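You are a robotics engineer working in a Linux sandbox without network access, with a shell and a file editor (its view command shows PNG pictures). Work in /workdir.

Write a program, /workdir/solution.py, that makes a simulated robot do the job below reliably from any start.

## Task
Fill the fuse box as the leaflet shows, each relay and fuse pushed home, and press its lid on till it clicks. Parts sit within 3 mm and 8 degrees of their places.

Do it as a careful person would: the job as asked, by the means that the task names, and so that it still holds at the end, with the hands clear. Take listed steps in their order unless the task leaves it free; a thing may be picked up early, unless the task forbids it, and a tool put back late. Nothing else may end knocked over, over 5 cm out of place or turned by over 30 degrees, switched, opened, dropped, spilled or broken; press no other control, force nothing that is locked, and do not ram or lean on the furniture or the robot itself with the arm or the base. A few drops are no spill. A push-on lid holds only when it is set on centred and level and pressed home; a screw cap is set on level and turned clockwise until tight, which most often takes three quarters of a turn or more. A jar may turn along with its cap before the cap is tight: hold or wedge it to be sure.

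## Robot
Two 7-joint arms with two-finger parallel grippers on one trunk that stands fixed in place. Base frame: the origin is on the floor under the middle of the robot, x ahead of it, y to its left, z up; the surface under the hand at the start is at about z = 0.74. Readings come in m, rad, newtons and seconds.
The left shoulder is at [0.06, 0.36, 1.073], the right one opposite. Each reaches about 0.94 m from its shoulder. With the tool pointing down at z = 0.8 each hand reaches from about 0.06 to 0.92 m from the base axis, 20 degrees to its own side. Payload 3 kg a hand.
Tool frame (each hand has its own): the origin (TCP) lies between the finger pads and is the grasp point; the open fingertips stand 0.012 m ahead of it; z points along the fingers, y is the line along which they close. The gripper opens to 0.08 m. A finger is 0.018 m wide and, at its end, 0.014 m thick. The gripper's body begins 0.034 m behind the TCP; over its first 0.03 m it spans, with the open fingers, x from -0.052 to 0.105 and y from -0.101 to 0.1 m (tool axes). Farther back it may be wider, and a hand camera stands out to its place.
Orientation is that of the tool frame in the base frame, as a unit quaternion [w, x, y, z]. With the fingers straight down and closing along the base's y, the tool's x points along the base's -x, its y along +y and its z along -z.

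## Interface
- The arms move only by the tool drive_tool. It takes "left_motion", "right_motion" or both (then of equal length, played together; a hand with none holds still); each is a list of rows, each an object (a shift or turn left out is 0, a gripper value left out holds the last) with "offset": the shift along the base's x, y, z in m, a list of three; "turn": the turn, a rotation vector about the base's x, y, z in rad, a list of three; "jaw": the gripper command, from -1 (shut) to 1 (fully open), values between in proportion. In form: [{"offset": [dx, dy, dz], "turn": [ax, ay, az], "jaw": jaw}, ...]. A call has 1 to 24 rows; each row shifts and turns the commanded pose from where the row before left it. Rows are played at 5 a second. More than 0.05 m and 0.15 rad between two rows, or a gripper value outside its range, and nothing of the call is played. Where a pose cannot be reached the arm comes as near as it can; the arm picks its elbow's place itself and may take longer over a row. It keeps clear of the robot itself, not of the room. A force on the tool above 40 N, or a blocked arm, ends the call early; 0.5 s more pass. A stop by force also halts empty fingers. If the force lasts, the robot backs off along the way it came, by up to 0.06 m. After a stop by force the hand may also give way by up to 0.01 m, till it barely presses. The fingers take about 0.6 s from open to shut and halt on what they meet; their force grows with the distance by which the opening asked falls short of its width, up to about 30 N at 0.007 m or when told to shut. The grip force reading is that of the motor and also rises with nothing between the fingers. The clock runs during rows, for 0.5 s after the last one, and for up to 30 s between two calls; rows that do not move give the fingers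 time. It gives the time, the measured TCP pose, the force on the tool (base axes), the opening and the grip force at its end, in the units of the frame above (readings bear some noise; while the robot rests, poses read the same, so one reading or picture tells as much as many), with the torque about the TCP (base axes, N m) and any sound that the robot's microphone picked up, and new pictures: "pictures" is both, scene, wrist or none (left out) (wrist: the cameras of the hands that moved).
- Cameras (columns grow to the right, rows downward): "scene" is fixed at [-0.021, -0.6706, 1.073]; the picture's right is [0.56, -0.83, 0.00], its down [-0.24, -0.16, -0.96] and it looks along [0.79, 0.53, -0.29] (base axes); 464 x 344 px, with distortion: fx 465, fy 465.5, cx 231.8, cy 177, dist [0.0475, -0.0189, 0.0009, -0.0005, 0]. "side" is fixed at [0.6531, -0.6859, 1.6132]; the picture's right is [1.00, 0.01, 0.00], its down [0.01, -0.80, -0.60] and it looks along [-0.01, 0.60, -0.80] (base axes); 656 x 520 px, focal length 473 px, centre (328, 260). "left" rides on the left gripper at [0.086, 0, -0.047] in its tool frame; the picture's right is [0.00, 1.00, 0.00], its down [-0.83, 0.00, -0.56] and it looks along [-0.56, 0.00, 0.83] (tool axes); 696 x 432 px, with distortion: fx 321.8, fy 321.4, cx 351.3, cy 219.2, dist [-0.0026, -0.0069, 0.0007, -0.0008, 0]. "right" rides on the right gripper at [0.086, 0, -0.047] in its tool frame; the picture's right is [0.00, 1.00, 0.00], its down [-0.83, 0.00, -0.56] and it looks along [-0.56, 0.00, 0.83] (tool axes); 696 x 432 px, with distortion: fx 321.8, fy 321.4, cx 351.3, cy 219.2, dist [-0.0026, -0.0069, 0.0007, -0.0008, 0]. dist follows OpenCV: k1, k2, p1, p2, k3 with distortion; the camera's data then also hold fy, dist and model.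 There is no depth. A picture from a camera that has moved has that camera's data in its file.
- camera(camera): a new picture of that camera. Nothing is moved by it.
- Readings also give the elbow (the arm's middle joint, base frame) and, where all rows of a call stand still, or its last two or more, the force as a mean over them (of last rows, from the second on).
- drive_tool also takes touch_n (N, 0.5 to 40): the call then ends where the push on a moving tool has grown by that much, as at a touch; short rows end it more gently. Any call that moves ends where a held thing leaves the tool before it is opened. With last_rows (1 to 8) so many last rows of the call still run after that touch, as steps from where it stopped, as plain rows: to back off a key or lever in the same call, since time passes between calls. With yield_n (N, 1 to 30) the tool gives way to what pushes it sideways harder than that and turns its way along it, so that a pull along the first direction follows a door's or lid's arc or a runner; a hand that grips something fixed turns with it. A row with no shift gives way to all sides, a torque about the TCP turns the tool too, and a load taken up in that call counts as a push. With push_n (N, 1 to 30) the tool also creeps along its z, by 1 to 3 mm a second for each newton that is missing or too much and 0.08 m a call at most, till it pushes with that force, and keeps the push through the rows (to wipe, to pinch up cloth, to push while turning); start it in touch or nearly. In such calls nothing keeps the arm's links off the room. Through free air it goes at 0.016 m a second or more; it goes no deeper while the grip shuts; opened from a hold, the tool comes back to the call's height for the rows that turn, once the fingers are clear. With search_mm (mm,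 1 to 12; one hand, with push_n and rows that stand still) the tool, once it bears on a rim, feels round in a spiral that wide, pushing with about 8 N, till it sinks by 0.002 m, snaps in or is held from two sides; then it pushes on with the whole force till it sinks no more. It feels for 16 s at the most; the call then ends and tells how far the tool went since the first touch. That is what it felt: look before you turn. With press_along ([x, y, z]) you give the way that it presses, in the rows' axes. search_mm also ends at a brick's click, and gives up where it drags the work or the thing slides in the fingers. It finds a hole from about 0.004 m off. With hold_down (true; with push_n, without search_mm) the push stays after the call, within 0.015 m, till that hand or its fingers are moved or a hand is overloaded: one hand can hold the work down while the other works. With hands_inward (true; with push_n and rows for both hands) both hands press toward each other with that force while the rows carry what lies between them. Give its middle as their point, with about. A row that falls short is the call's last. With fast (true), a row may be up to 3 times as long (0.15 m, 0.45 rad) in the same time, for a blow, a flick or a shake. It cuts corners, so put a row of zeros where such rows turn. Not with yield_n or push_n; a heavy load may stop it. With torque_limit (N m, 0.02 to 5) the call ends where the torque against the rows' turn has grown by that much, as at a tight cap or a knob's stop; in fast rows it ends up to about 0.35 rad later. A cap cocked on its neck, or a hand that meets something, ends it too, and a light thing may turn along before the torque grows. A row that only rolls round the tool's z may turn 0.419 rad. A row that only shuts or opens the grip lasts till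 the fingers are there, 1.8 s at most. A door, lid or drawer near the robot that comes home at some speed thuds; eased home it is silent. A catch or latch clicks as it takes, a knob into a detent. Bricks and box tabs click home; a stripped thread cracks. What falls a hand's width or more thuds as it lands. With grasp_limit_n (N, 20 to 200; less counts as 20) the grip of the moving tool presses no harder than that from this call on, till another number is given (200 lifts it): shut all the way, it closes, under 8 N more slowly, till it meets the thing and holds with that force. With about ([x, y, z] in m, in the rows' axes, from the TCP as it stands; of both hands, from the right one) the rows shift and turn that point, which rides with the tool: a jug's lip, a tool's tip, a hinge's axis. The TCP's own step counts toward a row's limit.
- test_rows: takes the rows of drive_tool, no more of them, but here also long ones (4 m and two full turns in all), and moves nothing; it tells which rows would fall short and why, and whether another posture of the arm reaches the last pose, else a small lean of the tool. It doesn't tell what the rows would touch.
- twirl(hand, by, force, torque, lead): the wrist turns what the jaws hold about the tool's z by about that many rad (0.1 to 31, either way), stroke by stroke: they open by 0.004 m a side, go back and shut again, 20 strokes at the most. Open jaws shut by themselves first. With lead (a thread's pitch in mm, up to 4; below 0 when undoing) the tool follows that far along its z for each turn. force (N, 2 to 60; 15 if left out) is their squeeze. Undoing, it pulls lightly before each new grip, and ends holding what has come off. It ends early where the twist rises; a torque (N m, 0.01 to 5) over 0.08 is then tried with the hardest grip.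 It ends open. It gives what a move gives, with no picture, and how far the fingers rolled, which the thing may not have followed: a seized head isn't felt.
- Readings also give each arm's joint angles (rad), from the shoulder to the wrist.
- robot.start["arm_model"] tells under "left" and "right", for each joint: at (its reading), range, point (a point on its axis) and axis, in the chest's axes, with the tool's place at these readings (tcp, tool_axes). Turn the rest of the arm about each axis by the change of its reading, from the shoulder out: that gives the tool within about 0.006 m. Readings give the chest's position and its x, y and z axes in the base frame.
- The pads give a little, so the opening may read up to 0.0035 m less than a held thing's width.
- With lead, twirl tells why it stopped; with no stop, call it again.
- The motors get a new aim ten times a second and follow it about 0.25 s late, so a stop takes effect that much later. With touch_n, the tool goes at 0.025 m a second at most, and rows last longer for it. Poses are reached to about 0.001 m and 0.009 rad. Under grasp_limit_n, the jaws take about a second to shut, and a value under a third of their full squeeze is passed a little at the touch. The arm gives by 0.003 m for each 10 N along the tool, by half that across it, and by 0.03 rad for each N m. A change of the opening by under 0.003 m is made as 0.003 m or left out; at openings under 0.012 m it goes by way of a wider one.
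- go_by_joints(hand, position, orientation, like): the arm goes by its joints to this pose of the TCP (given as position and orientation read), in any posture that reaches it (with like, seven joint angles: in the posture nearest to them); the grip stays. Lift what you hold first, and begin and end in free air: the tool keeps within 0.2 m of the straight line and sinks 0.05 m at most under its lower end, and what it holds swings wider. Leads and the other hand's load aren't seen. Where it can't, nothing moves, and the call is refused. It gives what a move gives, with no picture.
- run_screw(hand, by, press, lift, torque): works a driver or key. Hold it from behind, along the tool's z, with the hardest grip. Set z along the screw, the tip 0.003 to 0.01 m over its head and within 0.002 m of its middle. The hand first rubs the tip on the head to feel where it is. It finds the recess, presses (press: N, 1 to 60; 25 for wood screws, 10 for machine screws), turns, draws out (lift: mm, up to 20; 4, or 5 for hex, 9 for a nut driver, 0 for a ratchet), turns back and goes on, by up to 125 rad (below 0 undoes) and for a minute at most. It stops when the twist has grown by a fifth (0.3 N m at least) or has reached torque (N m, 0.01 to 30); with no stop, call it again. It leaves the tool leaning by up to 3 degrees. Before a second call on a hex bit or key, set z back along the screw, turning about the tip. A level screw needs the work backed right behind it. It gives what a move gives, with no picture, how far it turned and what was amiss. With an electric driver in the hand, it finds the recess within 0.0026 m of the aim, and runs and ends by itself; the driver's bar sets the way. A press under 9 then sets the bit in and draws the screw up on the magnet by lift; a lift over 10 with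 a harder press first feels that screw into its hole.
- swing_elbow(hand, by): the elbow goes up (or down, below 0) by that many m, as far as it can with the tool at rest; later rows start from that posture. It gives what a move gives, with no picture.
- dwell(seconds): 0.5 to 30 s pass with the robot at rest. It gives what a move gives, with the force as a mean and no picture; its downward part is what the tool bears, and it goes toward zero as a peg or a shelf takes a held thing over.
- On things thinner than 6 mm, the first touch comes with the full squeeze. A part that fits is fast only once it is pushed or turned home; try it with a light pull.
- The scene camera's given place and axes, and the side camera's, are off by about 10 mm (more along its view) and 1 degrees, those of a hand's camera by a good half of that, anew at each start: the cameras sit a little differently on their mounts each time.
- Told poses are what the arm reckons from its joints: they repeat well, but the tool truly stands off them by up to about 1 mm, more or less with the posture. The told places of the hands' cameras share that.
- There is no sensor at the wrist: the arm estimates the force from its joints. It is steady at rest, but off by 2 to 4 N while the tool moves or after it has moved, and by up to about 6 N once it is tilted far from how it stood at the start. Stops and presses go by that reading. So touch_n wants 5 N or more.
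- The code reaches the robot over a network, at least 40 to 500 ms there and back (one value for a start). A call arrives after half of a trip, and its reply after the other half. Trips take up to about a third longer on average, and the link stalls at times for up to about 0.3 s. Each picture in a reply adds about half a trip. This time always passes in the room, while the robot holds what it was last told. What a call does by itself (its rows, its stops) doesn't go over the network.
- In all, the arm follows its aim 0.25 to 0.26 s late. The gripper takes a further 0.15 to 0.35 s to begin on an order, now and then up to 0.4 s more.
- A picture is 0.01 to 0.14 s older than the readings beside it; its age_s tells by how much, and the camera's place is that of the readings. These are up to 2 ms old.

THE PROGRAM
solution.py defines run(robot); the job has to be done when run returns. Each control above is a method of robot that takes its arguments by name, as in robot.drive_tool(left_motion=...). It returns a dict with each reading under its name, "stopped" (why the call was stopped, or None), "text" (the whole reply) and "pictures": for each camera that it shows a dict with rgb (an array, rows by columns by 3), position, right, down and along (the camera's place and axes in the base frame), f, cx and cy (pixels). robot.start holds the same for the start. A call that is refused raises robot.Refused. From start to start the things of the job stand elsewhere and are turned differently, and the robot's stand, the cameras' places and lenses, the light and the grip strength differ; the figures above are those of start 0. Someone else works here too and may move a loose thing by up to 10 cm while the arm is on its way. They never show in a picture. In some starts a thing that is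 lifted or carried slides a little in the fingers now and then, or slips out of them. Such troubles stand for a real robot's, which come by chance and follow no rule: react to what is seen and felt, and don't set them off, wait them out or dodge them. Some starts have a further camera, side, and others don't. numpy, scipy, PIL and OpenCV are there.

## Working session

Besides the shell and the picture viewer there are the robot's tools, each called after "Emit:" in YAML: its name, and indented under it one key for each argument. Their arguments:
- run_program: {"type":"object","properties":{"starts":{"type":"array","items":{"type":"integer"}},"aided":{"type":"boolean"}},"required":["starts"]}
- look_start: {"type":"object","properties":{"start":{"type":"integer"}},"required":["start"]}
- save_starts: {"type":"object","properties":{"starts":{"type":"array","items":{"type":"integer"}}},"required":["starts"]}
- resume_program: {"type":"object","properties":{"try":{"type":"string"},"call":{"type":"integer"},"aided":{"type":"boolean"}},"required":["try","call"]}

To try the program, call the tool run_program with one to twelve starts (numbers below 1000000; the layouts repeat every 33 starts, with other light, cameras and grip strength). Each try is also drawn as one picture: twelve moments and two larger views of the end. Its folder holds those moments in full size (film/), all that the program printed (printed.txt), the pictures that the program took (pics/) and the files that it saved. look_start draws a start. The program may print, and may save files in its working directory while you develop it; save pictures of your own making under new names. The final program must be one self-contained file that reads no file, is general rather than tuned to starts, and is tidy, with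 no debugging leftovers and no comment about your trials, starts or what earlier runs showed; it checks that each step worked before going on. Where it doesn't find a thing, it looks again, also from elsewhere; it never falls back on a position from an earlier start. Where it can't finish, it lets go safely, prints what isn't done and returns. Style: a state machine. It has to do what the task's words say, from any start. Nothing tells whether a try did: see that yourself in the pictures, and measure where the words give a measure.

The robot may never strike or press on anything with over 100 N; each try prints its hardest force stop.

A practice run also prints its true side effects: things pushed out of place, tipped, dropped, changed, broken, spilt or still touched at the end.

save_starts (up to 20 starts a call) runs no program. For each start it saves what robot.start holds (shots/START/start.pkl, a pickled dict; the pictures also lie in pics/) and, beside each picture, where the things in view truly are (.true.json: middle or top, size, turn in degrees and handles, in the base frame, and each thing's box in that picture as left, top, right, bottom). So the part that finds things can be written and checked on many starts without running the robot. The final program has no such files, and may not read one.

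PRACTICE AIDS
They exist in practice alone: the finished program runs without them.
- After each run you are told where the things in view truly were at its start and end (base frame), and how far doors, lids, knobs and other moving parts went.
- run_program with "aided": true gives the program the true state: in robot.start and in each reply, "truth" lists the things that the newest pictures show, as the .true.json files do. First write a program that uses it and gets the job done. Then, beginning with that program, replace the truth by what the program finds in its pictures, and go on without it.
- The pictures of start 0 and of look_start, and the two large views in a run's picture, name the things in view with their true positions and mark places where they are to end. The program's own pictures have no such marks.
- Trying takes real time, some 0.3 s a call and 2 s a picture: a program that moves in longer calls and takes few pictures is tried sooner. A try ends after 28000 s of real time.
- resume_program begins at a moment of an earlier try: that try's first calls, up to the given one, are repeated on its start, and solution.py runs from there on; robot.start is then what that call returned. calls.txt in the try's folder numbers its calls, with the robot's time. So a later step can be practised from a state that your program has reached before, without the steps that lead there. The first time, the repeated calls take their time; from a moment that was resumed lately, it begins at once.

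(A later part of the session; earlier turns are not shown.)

View /workdir/v/a.png

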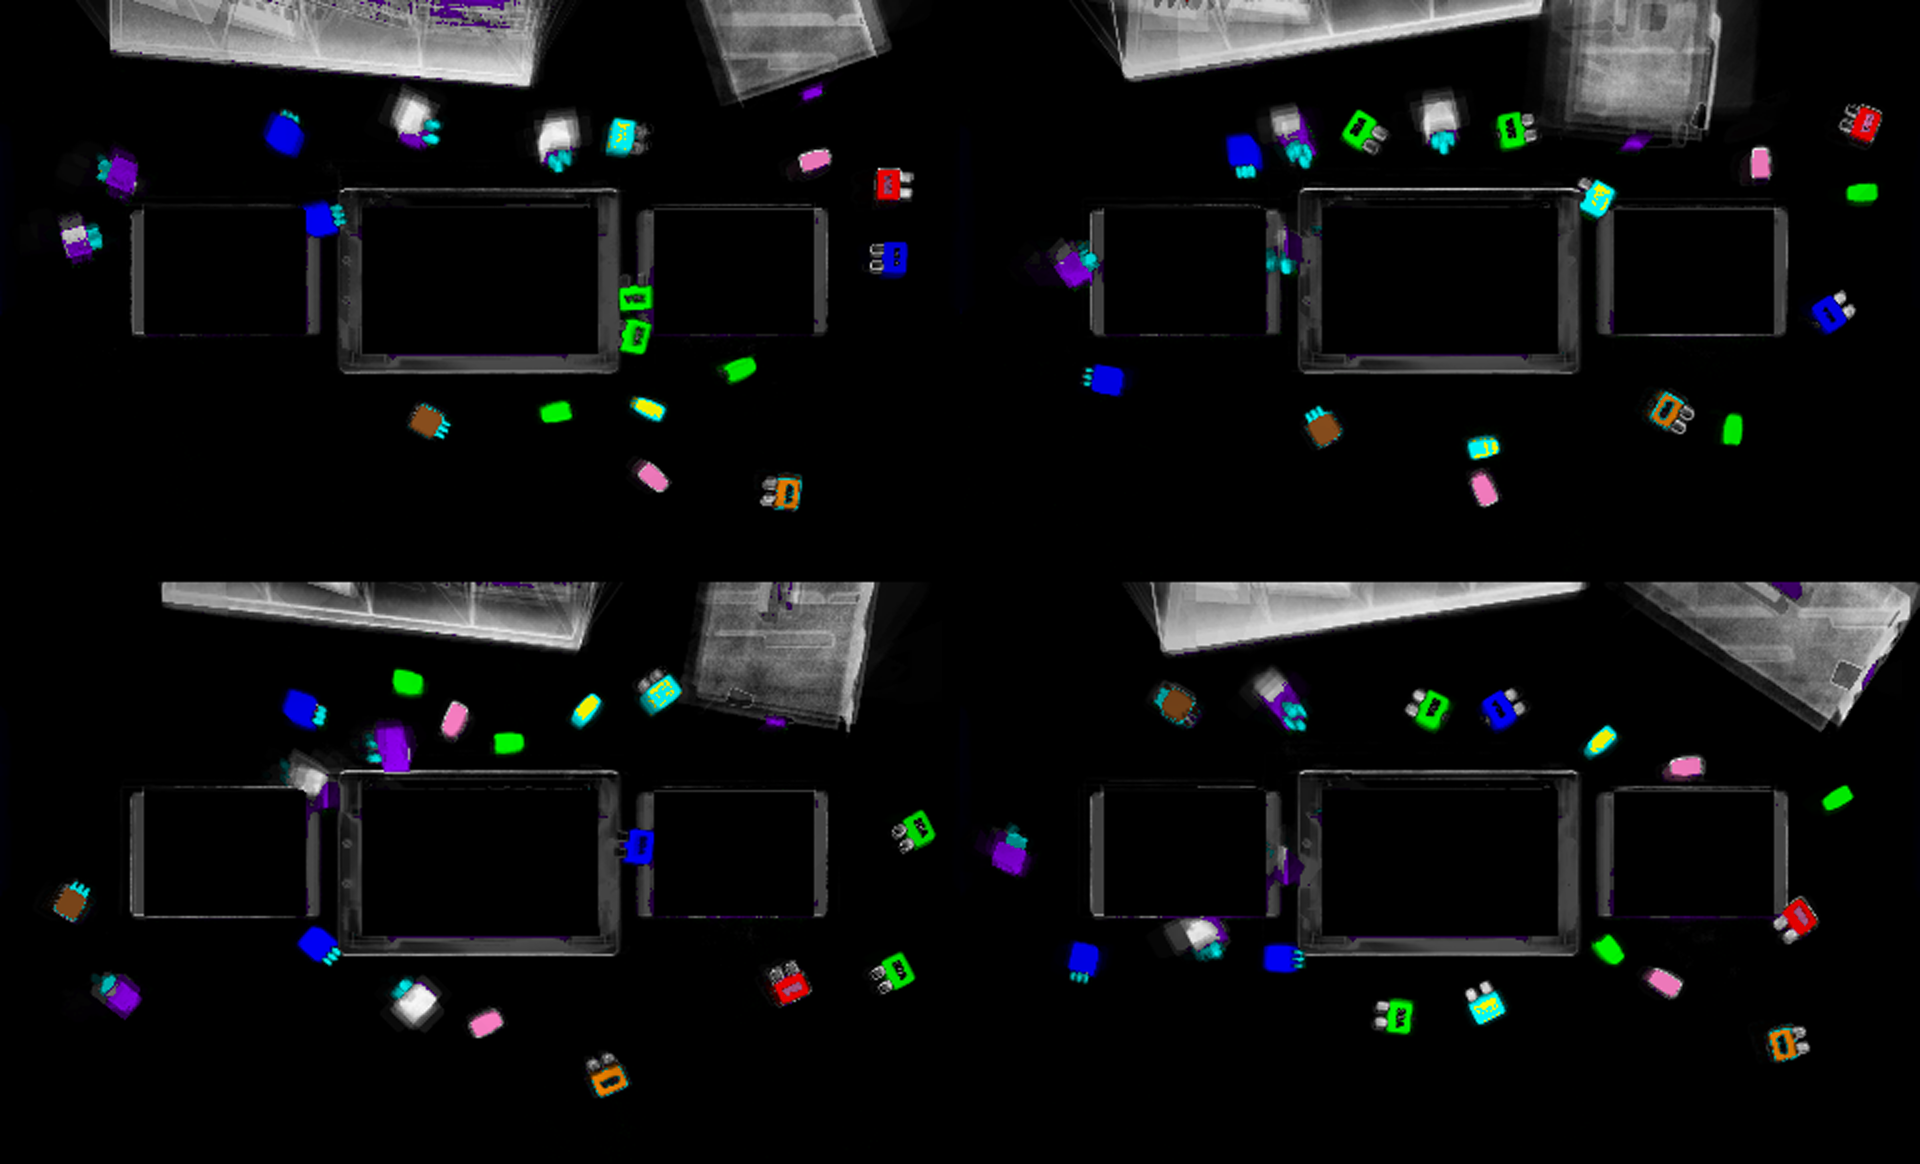

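```bash
cd /workdir && ls -la . src runs | head -120 && wc -l src/*.py
```

```text
.:
total 392
drwxr-xr-x  8 agent agent   4096 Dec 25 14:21 .
drwxr-xr-x 22 root  root    4096 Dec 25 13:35 ..
-rw-r--r--  1 agent agent    584 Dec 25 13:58 allbox.py
-rw-r--r--  1 agent agent    940 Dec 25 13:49 boxfit.py
-rw-r--r--  1 agent agent   3090 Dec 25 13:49 bundle.py
-rw-r--r--  1 agent agent   2293 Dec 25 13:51 bundle2.py
-rw-r--r--  1 agent agent  34837 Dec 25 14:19 cal.pkl
-rw-r--r--  1 agent agent   1386 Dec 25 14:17 cal_all.py
-rw-r--r--  1 agent agent   1187 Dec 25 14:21 col0.py
-rw-r--r--  1 agent agent   1311 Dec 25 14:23 data.py
-rw-r--r--  1 agent agent   2313 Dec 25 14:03 dev_survey.py
-rw-r--r--  1 agent agent    779 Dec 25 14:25 dv.py
-rw-r--r--  1 agent agent   1590 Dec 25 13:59 env0.py
-rw-r--r--  1 agent agent   1278 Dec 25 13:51 he.py
-rw-r--r--  1 agent agent      0 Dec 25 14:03 log.txt
-rw-r--r--  1 agent agent    805 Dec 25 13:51 mounts.pkl
-rw-r--r--  1 agent agent   1165 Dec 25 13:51 parts0.py
drwxr-xr-x  2 agent agent   4096 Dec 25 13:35 pics
-rw-r--r--  1 agent agent  12904 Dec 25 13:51 pnp.pkl
-rw-r--r--  1 agent agent  13362 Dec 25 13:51 pnp2.pkl
-rw-r--r--  1 agent agent  42368 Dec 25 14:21 ref.npy
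-rw-r--r--  1 agent agent 154784 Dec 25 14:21 rows.npy
drwxr-xr-x 42 agent agent   4096 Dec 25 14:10 runs
drwxr-xr-x 35 agent agent   4096 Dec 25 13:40 shots
-rw-r--r--  1 agent agent    442 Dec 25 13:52 show.py
-rw-r--r--  1 agent agent  22455 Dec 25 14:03 solution.py
drwxr-xr-x  2 agent agent   4096 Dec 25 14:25 src
drwxr-xr-x  3 agent agent   4096 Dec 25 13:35 start0
-rw-r--r--  1 agent agent    769 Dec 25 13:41 tr.py
-rw-r--r--  1 agent agent   1807 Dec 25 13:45 util.py
drwxr-xr-x  2 agent agent   4096 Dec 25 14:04 v
-rw-r--r--  1 agent agent   2075 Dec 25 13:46 xlib.py
-rw-r--r--  1 agent agent   1655 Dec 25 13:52 xlib2.py

runs:
total 168
drwxr-xr-x 42 agent agent 4096 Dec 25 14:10 .
drwxr-xr-x  8 agent agent 4096 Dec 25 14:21 ..
drwxr-xr-x  4 agent agent 4096 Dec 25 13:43 003_start0
drwxr-xr-x  4 agent agent 4096 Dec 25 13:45 004_start0
drwxr-xr-x  4 agent agent 4096 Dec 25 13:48 005_start0
drwxr-xr-x  4 agent agent 4096 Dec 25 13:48 005_start1
drwxr-xr-x  4 agent agent 4096 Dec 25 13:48 005_start2
drwxr-xr-x  4 agent agent 4096 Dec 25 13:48 005_start3
drwxr-xr-x  4 agent agent 4096 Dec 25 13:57 006_start0
drwxr-xr-x  4 agent agent 4096 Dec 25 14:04 007_start0
drwxr-xr-x  4 agent agent 4096 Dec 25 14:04 007_start6
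drwxr-xr-x  4 agent agent 4096 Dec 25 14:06 008_start1
drwxr-xr-x  4 agent agent 4096 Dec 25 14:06 008_start10
drwxr-xr-x  4 agent agent 4096 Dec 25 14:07 008_start11
drwxr-xr-x  4 agent agent 4096 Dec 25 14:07 008_start12
drwxr-xr-x  4 agent agent 4096 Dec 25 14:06 008_start13
drwxr-xr-x  4 agent agent 4096 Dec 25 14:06 008_start2
drwxr-xr-x  4 agent agent 4096 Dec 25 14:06 008_start3
drwxr-xr-x  4 agent agent 4096 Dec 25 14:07 008_start4
drwxr-xr-x  4 agent agent 4096 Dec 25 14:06 008_start5
drwxr-xr-x  4 agent agent 4096 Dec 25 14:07 008_start7
drwxr-xr-x  4 agent agent 4096 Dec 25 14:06 008_start8
drwxr-xr-x  4 agent agent 4096 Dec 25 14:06 008_start9
drwxr-xr-x  4 agent agent 4096 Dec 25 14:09 009_start14
drwxr-xr-x  4 agent agent 4096 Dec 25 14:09 009_start15
drwxr-xr-x  4 agent agent 4096 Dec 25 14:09 009_start16
drwxr-xr-x  4 agent agent 4096 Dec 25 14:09 009_start17
drwxr-xr-x  4 agent agent 4096 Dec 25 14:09 009_start18
drwxr-xr-x  4 agent agent 4096 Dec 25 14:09 009_start19
drwxr-xr-x  4 agent agent 4096 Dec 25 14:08 009_start20
drwxr-xr-x  4 agent agent 4096 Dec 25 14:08 009_start21
drwxr-xr-x  4 agent agent 4096 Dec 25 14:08 009_start22
drwxr-xr-x  4 agent agent 4096 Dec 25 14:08 009_start23
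drwxr-xr-x  4 agent agent 4096 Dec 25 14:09 009_start24
drwxr-xr-x  4 agent agent 4096 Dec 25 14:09 009_start25
drwxr-xr-x  4 agent agent 4096 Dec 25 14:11 010_start26
drwxr-xr-x  4 agent agent 4096 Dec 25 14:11 010_start27
drwxr-xr-x  4 agent agent 4096 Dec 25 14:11 010_start28
drwxr-xr-x  4 agent agent 4096 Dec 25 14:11 010_start29
drwxr-xr-x  4 agent agent 4096 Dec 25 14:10 010_start30
drwxr-xr-x  4 agent agent 4096 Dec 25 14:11 010_start31
drwxr-xr-x  4 agent agent 4096 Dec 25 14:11 010_start32

src:
total 56
drwxr-xr-x 2 agent agent  4096 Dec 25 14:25 .
drwxr-xr-x 8 agent agent  4096 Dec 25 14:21 ..
-rw-r--r-- 1 agent agent 10149 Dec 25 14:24 a_core.py
-rw-r--r-- 1 agent agent  7780 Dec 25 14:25 b_model.py
-rw-r--r-- 1 agent agent  6205 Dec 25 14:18 c_box.py
-rw-r--r-- 1 agent agent  9940 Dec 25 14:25 d_fit.py
-rw-r--r-- 1 agent agent  5600 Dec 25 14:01 f_arms.py
  251 src/a_core.py
  159 src/b_model.py
  124 src/c_box.py
  182 src/d_fit.py
  132 src/f_arms.py
  848 total
```

```bash
cd /workdir && cat src/a_core.py src/b_model.py
```

```text
"""Fill the fuse box as the leaflet shows and press its lid on.

The parts lie on their sides. One hand picks a part up, the other takes it by
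its head and pushes it into its socket. Everything is located with the two hand
cameras, which are first calibrated on the socket outlines printed on the box.
Lengths are in metres and angles in radians unless a name says otherwise.
"""
import itertools
import math
from dataclasses import dataclass, field
from functools import cached_property

import cv2
import numpy as np
from scipy import ndimage
from scipy.optimize import least_squares
from scipy.spatial.transform import Rotation

MM = 1e-3
DEG = math.pi / 180
EX, EY, EZ = np.eye(3)
HANDS = ("left", "right")
SIDE = {"left": 1.0, "right": -1.0}
OTHER = {"left": "right", "right": "left"}


# ---------------------------------------------------------------- geometry

def vec(*values):
    return np.array(values, float)


def unit(v):
    return v / max(np.linalg.norm(v), 1e-12)


def wrap(angle, period=2 * math.pi):
    return (angle + period / 2) % period - period / 2


def rot(rotvec):
    return cv2.Rodrigues(np.asarray(rotvec, float))[0]


def rotvec_of(matrix):
    return Rotation.from_matrix(matrix).as_rotvec()


class Pose:
    """A rigid placement: position p and axes as the columns of R."""

    def __init__(self, p=(0, 0, 0), R=np.eye(3)):
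        self.p, self.R = np.array(p, float), np.array(R, float)

    def __matmul__(self, other):
        return Pose(self.p + self.R @ other.p, self.R @ other.R)

    def inv(self):
        return Pose(-self.R.T @ self.p, self.R.T)

    def of(self, points):
        """Own coordinates to outer ones."""
        return np.asarray(points, float) @ self.R.T + self.p

    def into(self, points):
        """Outer coordinates to own ones."""
        return (np.asarray(points, float) - self.p) @ self.R

    def moved(self, shift):
        return Pose(self.p + shift, self.R)

    def nudged(self, twist):
        """Shifted and turned along its own axes by six small numbers."""
        return self @ Pose(twist[:3], rot(twist[3:]))

    @property
    def yaw(self):
        return math.atan2(self.R[1, 0], self.R[0, 0])


def flat_pose(x, y, z, yaw):
    return Pose((x, y, z), rot(EZ * yaw))


def pointing_down(yaw=0.0, pitch=0.0):
    """Tool axes. At yaw 0 the camera looks away from the robot; pitch raises its view."""
    return rot(EZ * yaw) @ rot(-EY * pitch) @ np.diag([-1.0, 1.0, -1.0])


def ramp(value, zero, one):
    return np.clip((value - zero) / (one - zero), 0, 1)


class Blocks:
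    """A set of cuboids, each with its centre, axes and half sizes."""

    def __init__(self, centres, axes, halves):
        self.centres, self.axes, self.halves = centres, axes, halves

    @classmethod
    def from_mm(cls, *bounds):
        """Each is given as (x from, x to, y from, y to, z from, z to)."""
        ends = np.array(bounds, float).reshape(-1, 3, 2) * MM
        return cls(ends.mean(2), np.tile(np.eye(3), (len(ends), 1, 1)), np.abs(ends[..., 1] - ends[..., 0]) / 2)

    @classmethod
    def join(cls, sets):
        sets = [cls.from_mm(), *sets]
        return cls(*(np.concatenate([getattr(s, name) for s in sets]) for name in ("centres", "axes", "halves")))

    def __add__(self, other):
        return Blocks.join([self, other])

    def __len__(self):
        return len(self.centres)

    def __getitem__(self, chosen):
        return Blocks(self.centres[chosen], self.axes[chosen], self.halves[chosen])

    def at(self, pose):
        return Blocks(pose.of(self.centres), pose.R @ self.axes, self.halves)

    def grown(self, margin):
        return Blocks(self.centres, self.axes, self.halves + margin)

    def corners(self):
        signs = np.array(list(itertools.product((-1, 1), repeat=3)))
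        return (self.centres[:, None] + np.einsum("bij,bkj->bki", self.axes, signs * self.halves[:, None]))

    def distances(self, points):
        """From each point to each cuboid."""
        local = np.einsum("...bi,bij->...bj", np.asarray(points)[..., None, :] - self.centres, self.axes)
        return np.linalg.norm(np.maximum(np.abs(local) - self.halves, 0), axis=-1)

    def first_hit(self, eye, targets):
        """At what fraction of the way from the eye to each target a cuboid is met (inf: never)."""
        nearest = np.full(len(targets), np.inf)
        for centre, axes, half in zip(self.centres, self.axes, self.halves):
            start, ways = ((eye - centre) @ axes)[:, None], axes.T @ (targets - eye).T + 1e-12
            one, two = (-half[:, None] - start) / ways, (half[:, None] - start) / ways
            enter, leave = np.minimum(one, two).max(0), np.maximum(one, two).min(0)
            nearest = np.where((enter < leave) & (enter > 0), np.minimum(nearest, enter), nearest)
        return nearest

    def gaps(self, other, beyond=0.03):
        """For each cuboid the gap to the nearest of the others; below zero where they overlap."""
        result = np.full(len(self), beyond)
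        mine, theirs = np.nonzero(other.distances(self.centres) - np.linalg.norm(self.halves, axis=1)[:, None] < beyond)
        turn = np.einsum("nji,njk->nik", self.axes[mine], other.axes[theirs])
        shift = np.einsum("nji,nj->ni", self.axes[mine], other.centres[theirs] - self.centres[mine])
        own, foreign = np.broadcast_to(np.eye(3), turn.shape), turn.transpose(0, 2, 1)
        crossed = np.cross(own[:, :, None], foreign[:, None]).reshape(-1, 9, 3)
        ways = np.concatenate([own, foreign, crossed / np.maximum(np.linalg.norm(crossed, axis=2, keepdims=True), 0.01)], 1)
        apart = (np.abs(ways @ shift[..., None]) - np.abs(ways) @ self.halves[mine][..., None]
                 - np.abs(ways @ turn) @ other.halves[theirs][..., None])[..., 0]
        np.minimum.at(result, mine, np.where(np.linalg.norm(ways, axis=2) > 0.99, apart, -1).max(1))
        return result


# ----------------------------------------------------------------- cameras

MAT_COLOUR = vec(84, 128, 109)


class View:
    """One picture, with the poses of the camera and the tool that it was taken from."""

    def __init__(self, picture, hand, opening):
        self.hand, self.opening, self.rgb = hand, opening, picture["rgb"]
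        self.focal = vec(picture["f"], picture.get("fy", picture["f"]))
        self.centre = vec(picture["cx"], picture["cy"])
        self.dist = np.array(picture.get("dist", np.zeros(5)), float)
        self.size = vec(self.rgb.shape[1], self.rgb.shape[0])
        axes = np.array([picture["right"], picture["down"], picture["along"]], float).T
        self.told = Pose(picture["position"], Rotation.from_matrix(axes).as_matrix())
        self.tool = self.pose = self.told

    def place(self, told_mount, mount, shift):
        self.tool = (self.told @ told_mount.inv()).moved(shift)
        self.pose = self.tool @ mount
        return self

    @cached_property
    def grey(self):
        return cv2.cvtColor(self.rgb, cv2.COLOR_RGB2GRAY).astype(np.float32)

    @cached_property
    def colour(self):
        """The picture with its cast and exposure taken out by means of the bench's green mat."""
        pixels = self.rgb[::4, ::4].reshape(-1, 3).astype(float)
        red, green, blue = pixels.T
        mat = pixels[(green > red * 1.15) & (green > blue * 1.03) & (green > 50)]
        gain = MAT_COLOUR / np.median(mat, 0) if len(mat) > 500 else np.ones(3)
        return (self.rgb * gain).astype(np.float32)

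    def project(self, points, pose=None):
        q = (pose or self.pose).into(points)
        depth = np.maximum(q[..., 2], 1e-3)
        x, y = np.clip(q[..., 0] / depth, -2, 2), np.clip(q[..., 1] / depth, -2, 2)
        k1, k2, p1, p2, k3 = self.dist
        r = np.minimum(x * x + y * y, 2.5)
        gain = 1 + r * (k1 + r * (k2 + r * k3))
        bent = np.stack([x * gain + 2 * p1 * x * y + p2 * (r + 2 * x * x),
                         y * gain + p1 * (r + 2 * y * y) + 2 * p2 * x * y], -1)
        return bent * self.focal + self.centre

    def rays(self, pixels):
        pixels = np.asarray(pixels, float)
        matrix = np.array([[self.focal[0], 0, self.centre[0]], [0, self.focal[1], self.centre[1]], [0, 0, 1]])
        flat = cv2.undistortPoints(pixels.reshape(-1, 1, 2), matrix, self.dist).reshape(-1, 2)
        return (np.c_[flat, np.ones(len(flat))] @ self.pose.R.T).reshape(pixels.shape[:-1] + (3,))

    def on_level(self, pixels, height):
        rays = self.rays(pixels)
        return self.pose.p + rays * ((height - self.pose.p[2]) / np.minimum(rays[..., 2:], -1e-3))

    def inside(self, pixels, margin=2):
        return np.all((pixels >= margin) & (pixels <= self.size - 1 - margin), -1)

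    def scale_at(self, point):
        """Pixels per metre at a point."""
        return self.focal[0] / max(self.pose.into(point)[2], 0.02)


def sample(image, pixels):
    """Bilinear samples of an image at an array of (column, row) pairs."""
    shape = pixels.shape[:-1]
    flat = pixels.reshape(-1, 2).astype(np.float32)
    count = len(flat)
    if count == 0:
        return np.zeros(shape + image.shape[2:], image.dtype)
    grid = np.resize(flat, (-(-count // 256), 256, 2))
    out = cv2.remap(image, grid, None, cv2.INTER_LINEAR, borderMode=cv2.BORDER_REPLICATE)
    return out.reshape((-1,) + image.shape[2:])[:count].reshape(shape + image.shape[2:])


def peak_offsets(response, steps):
    """Place and height of each row's highest value, between the samples."""
    rows = np.arange(len(response))
    best = np.clip(response.argmax(1), 1, response.shape[1] - 2)
    before, at, after = (response[rows, best + k] for k in (-1, 0, 1))
    bend = np.minimum(before - 2 * at + after, -1e-6)
    shift = np.clip(0.5 * (before - after) / bend, -1, 1)
    return steps[best] + shift * (steps[1] - steps[0]), np.where((at >= before) & (at >= after), at, 0)


def image_normals(view, points, tangents, pose=None):
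    pixels = view.project(points, pose)
    along = view.project(points + tangents * 0.2 * MM, pose) - pixels
    along /= np.maximum(np.linalg.norm(along, axis=-1, keepdims=True), 1e-9)
    return pixels, np.stack([-along[..., 1], along[..., 0]], -1)


# ------------------------------------------------- what the things look like

def shade(rgb):
    """Hue in degrees, saturation and brightness of balanced colours."""
    red, green, blue = rgb[..., 0], rgb[..., 1], rgb[..., 2]
    total = red + green + blue
    a, b = (red - green) / (total + 30), (red + green - 2 * blue) / (total + 30) / math.sqrt(3)
    return np.degrees(np.arctan2(b, a)), np.hypot(a, b), total / 3


# Hue, its tolerance, and the saturation and brightness from which on a colour counts.
HUES = {"blue": (-105, 25, 0.11, 0), "brown": (50, 16, 0.12, 0), "pink": (2, 28, 0.045, 0),
        "green": (161, 13, 0.15, 0), "yellow": (86, 14, 0.16, 60), "red": (32, 11, 0.2, 0),
        "orange": (56, 11, 0.25, 55), "brass": (78, 24, 0.11, 0), "mat": (183, 20, 0.1, 0)}


def likeness(colour, shades):
    """How much, from 0 to 1, pixels look like a named colour."""
    hue, saturation, light = shades
    if colour == "black":
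        return ramp(light, 75, 45) * ramp(saturation, 0.1, 0.06)
    if colour == "grey":
        return ramp(light, 35, 55) * ramp(light, 215, 180) * ramp(saturation, 0.095, 0.055)
    if colour == "tin":
        return ramp(light, 40, 70) * ramp(saturation, 0.1, 0.055)
    if colour == "smoke":
        return ramp(saturation, 0.115, 0.08)
    middle, tolerance, least, lit = HUES[colour]
    like = ramp(np.abs(wrap(hue - middle, 360)), 1.5 * tolerance, 0.6 * tolerance)
    like = like * ramp(saturation, 0.7 * least, 1.3 * least) * ramp(light, 0.6 * lit - 1, 1.2 * lit)
    return like * ramp(light, 150, 115) * ramp(saturation, 0.5, 0.4) if colour == "brown" else like


class Shape:
    """Cuboids with points along their edges, for finding a thing in pictures."""

    def __init__(self, blocks, spacing=4 * MM, bevel=0.25 * MM):
        self.blocks, rows = blocks, []
        for index, (centre, half) in enumerate(zip(blocks.centres, blocks.halves)):
            for along in range(3):
                count = int(np.clip(round(2 * half[along] / spacing), 0, 12))
                for one, two, k in itertools.product((-1, 1), (-1, 1), range(count)):
                    tangent, first, second = np.roll(np.eye(3), -along, 0) * vec(1, one, two)[:, None]
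                    point = centre + (half - bevel) * (first + second + tangent * 0.9 * ((2 * k + 1) / count - 1))
                    rows.append((point, tangent, first, second, index, 2 * half[along] / count))
        self.points, self.tangents, self.first, self.second, self.owner, self.lengths = map(np.array, zip(*rows))


@dataclass(frozen=True)
class Kind:
    """A kind of part. Its frame lies where housing and contacts meet, z points to
    its head, and x runs from the front of the box to the back once it is seated."""
    name: str
    body: tuple        # size of the housing in mm
    contacts: tuple    # (x, y, size x, size y) of each blade or plug in mm
    contact_mm: float
    metal: str         # colour of the contacts; empty for a plug of the housing's colour
    outline: tuple     # size of the white outline round its socket in mm
    giver_mm: float    # place along z of the fingers that pick it up
    taker_mm: float    # place along z of the fingers that take it over

    @cached_property
    def size(self):
        return vec(*self.body) * MM

    @cached_property
    def middle(self):
        return EZ * self.size[2] / 2

    @cached_property
    def shape(self):
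        x, y, z = self.body
        return Shape(Blocks.from_mm((-x / 2, x / 2, -y / 2, y / 2, 0, z), *(
            (u - du / 2, u + du / 2, v - dv / 2, v + dv / 2, -self.contact_mm, 0) for u, v, du, dv in self.contacts)))

    @cached_property
    def bulk(self):
        """The housing, and one cuboid round all the contacts."""
        corners = self.shape.blocks[1:].corners().reshape(-1, 3) / MM
        return self.shape.blocks[:1] + Blocks.from_mm(np.c_[corners.min(0), corners.max(0)].ravel())

    def lying(self, up):
        """Its pose on a level surface round the origin, head toward x, with its x (0) or y (1) up."""
        axes = np.array([EZ, -EY, EX] if up == 0 else [EY, EZ, EX]).T
        return Pose(vec(-self.size[2], 0, self.size[up]) / 2, axes)


SQUARE = Kind("square relay", (28, 28, 25),
              ((8.6, 0, 1.4, 6.3), (-8.6, 0, 1.4, 6.3), (0, 8.6, 6.3, 1.4), (0, -8.6, 6.3, 1.4)),
              12, "brass", (30.1, 30.1), 3.0, 24.0)
NARROW = Kind("narrow relay", (23, 15.5, 25), ((7, 0, 1.4, 6.3), (0, 0, 1.4, 6.3), (-7, 0, 1.4, 6.3)),
              12, "brass", (25.1, 17.6), 0.5, 25.5)
CARTRIDGE = Kind("cartridge fuse", (12, 14, 19), ((0, 0, 9.6, 11.6),), 8, "", (11.5, 13.5), -2.5, 21.5)
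MAXI = Kind("maxi fuse", (9, 29, 21.5), ((0, 8, 1.2, 8), (0, -8, 1.2, 8)),
            12.5, "tin", (11.1, 31.1), 0.5, 21.5)


@dataclass(frozen=True)
class Socket:
    kind: Kind
    colour: str
    x_mm: float
    y_mm: float

    @property
    def place(self):
        return Pose((self.x_mm * MM, self.y_mm * MM, 0))

    def __str__(self):
        return f"{self.colour} {self.kind.name} (socket at {self.x_mm:g}, {self.y_mm:g} mm)"


# Steps 2 to 5 of the leaflet, each from left to right, in the frame of the box's deck.
LEAFLET_STEPS = (
    [Socket(SQUARE, c, 44, y) for c, y in zip(("black", "grey", "black", "grey"), (81, 27, -27, -81))],
    [Socket(NARROW, c, 0, y) for c, y in zip(("blue", "brown", "blue"), (95, 66, 37))],
    [Socket(CARTRIDGE, c, 0, y)
     for c, y in zip(("pink", "green", "yellow", "pink", "green"), (4, -21, -46, -71, -96))],
    [Socket(MAXI, c, -44, y)
     for c, y in zip(("red", "yellow", "green", "blue", "green", "orange"), (90, 54, 18, -18, -54, -90))],
)
SOCKETS = [socket for step in LEAFLET_STEPS for socket in step]
DECK_HEIGHT = 50 * MM


def both_sides(*bounds):
    return Blocks.from_mm(*bounds, *((x0, x1, -y1, -y0, z0, z1) for x0, x1, y0, y1, z0, z1 in bounds))


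# The bench, in a frame that lies on the mat under the middle of the box.
BOX = Blocks.from_mm((-73, 73, -118, 118, 6, 38), (-68, 68, -113, 113, 38, 50))
PLATES = Blocks.from_mm((-91, 91, -153, 153, 0, 6)) + both_sides((-52, 72, 162, 347, 0, 3))
HOLDERS = both_sides((-52, 72, 174, 335, 0, 19))
CORNERS = both_sides((46, 85, 118, 130, 0, 20), (-85, -46, 118, 130, 0, 20),
                     (73, 85, 90, 130, 0, 20), (-85, -73, 90, 130, 0, 20))
BOLTS = both_sides(*((x - 4, x + 4, y - 4, y + 4, 0, z) for x, y, z in
                     ((20, 143, 10), (-20, 143, 10), (60, 168, 7), (-41, 168, 7), (60, 341, 7), (-41, 341, 7))))
BINS = Blocks.from_mm((-32, 165, 486, 640, 0, 110), (-32, 440, -650, -490, 0, 110), (468, 560, -800, 800, 0, 90))
MAT = Blocks.from_mm((-350, 470, -680, 680, -40, 0))

# The leaflet from the middle of its lower edge, and the lid from the middle of its rim.
LEAFLET = (Blocks.from_mm((0, 20, -212, 212, 0, 310)).at(Pose(R=rot(EY * 21 * DEG)))
           + Blocks.from_mm((0, 190, -212, 212, 0, 4), (70, 120, -100, 100, 0, 150)))
LID = Shape(Blocks.from_mm((-73, 73, -118, 118, 0, 41), (-5, 5, -35, 35, 41, 57)), 8 * MM)

# The camera as the data sheet places it in the tool frame.
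TOLD_MOUNT = Pose((0.086, 0, -0.047), rot(-EY * 34.3 * DEG) @ rot(EZ * 90 * DEG))
TIP = 12 * MM
PALM = Blocks.from_mm((-18, 18, -102, 102, -60, -35), (-30, 30, -104, 104, -110, -60), (-53, -28, -17, 17, -90, -46),
                      (20, 80, -12, 12, -100, -55), (73, 113, -16, 16, -90, -43), (-50, 50, -50, 50, -270, -110))


def fingers(inner, outer=None):
    """The room that the fingers take at one opening, or on their way between two."""
    near, far = inner / MM / 2, (outer or inner) / MM / 2
    return both_sides((-9, 9, near, far + 14.5, 3, 12), (-9.5, 9.5, near, far + 17.5, -7, 3),
                      (-10.5, 10.5, near + 5, far + 23, -17, -7), (-10.5, 10.5, near, far + 27, -35, -17))
```

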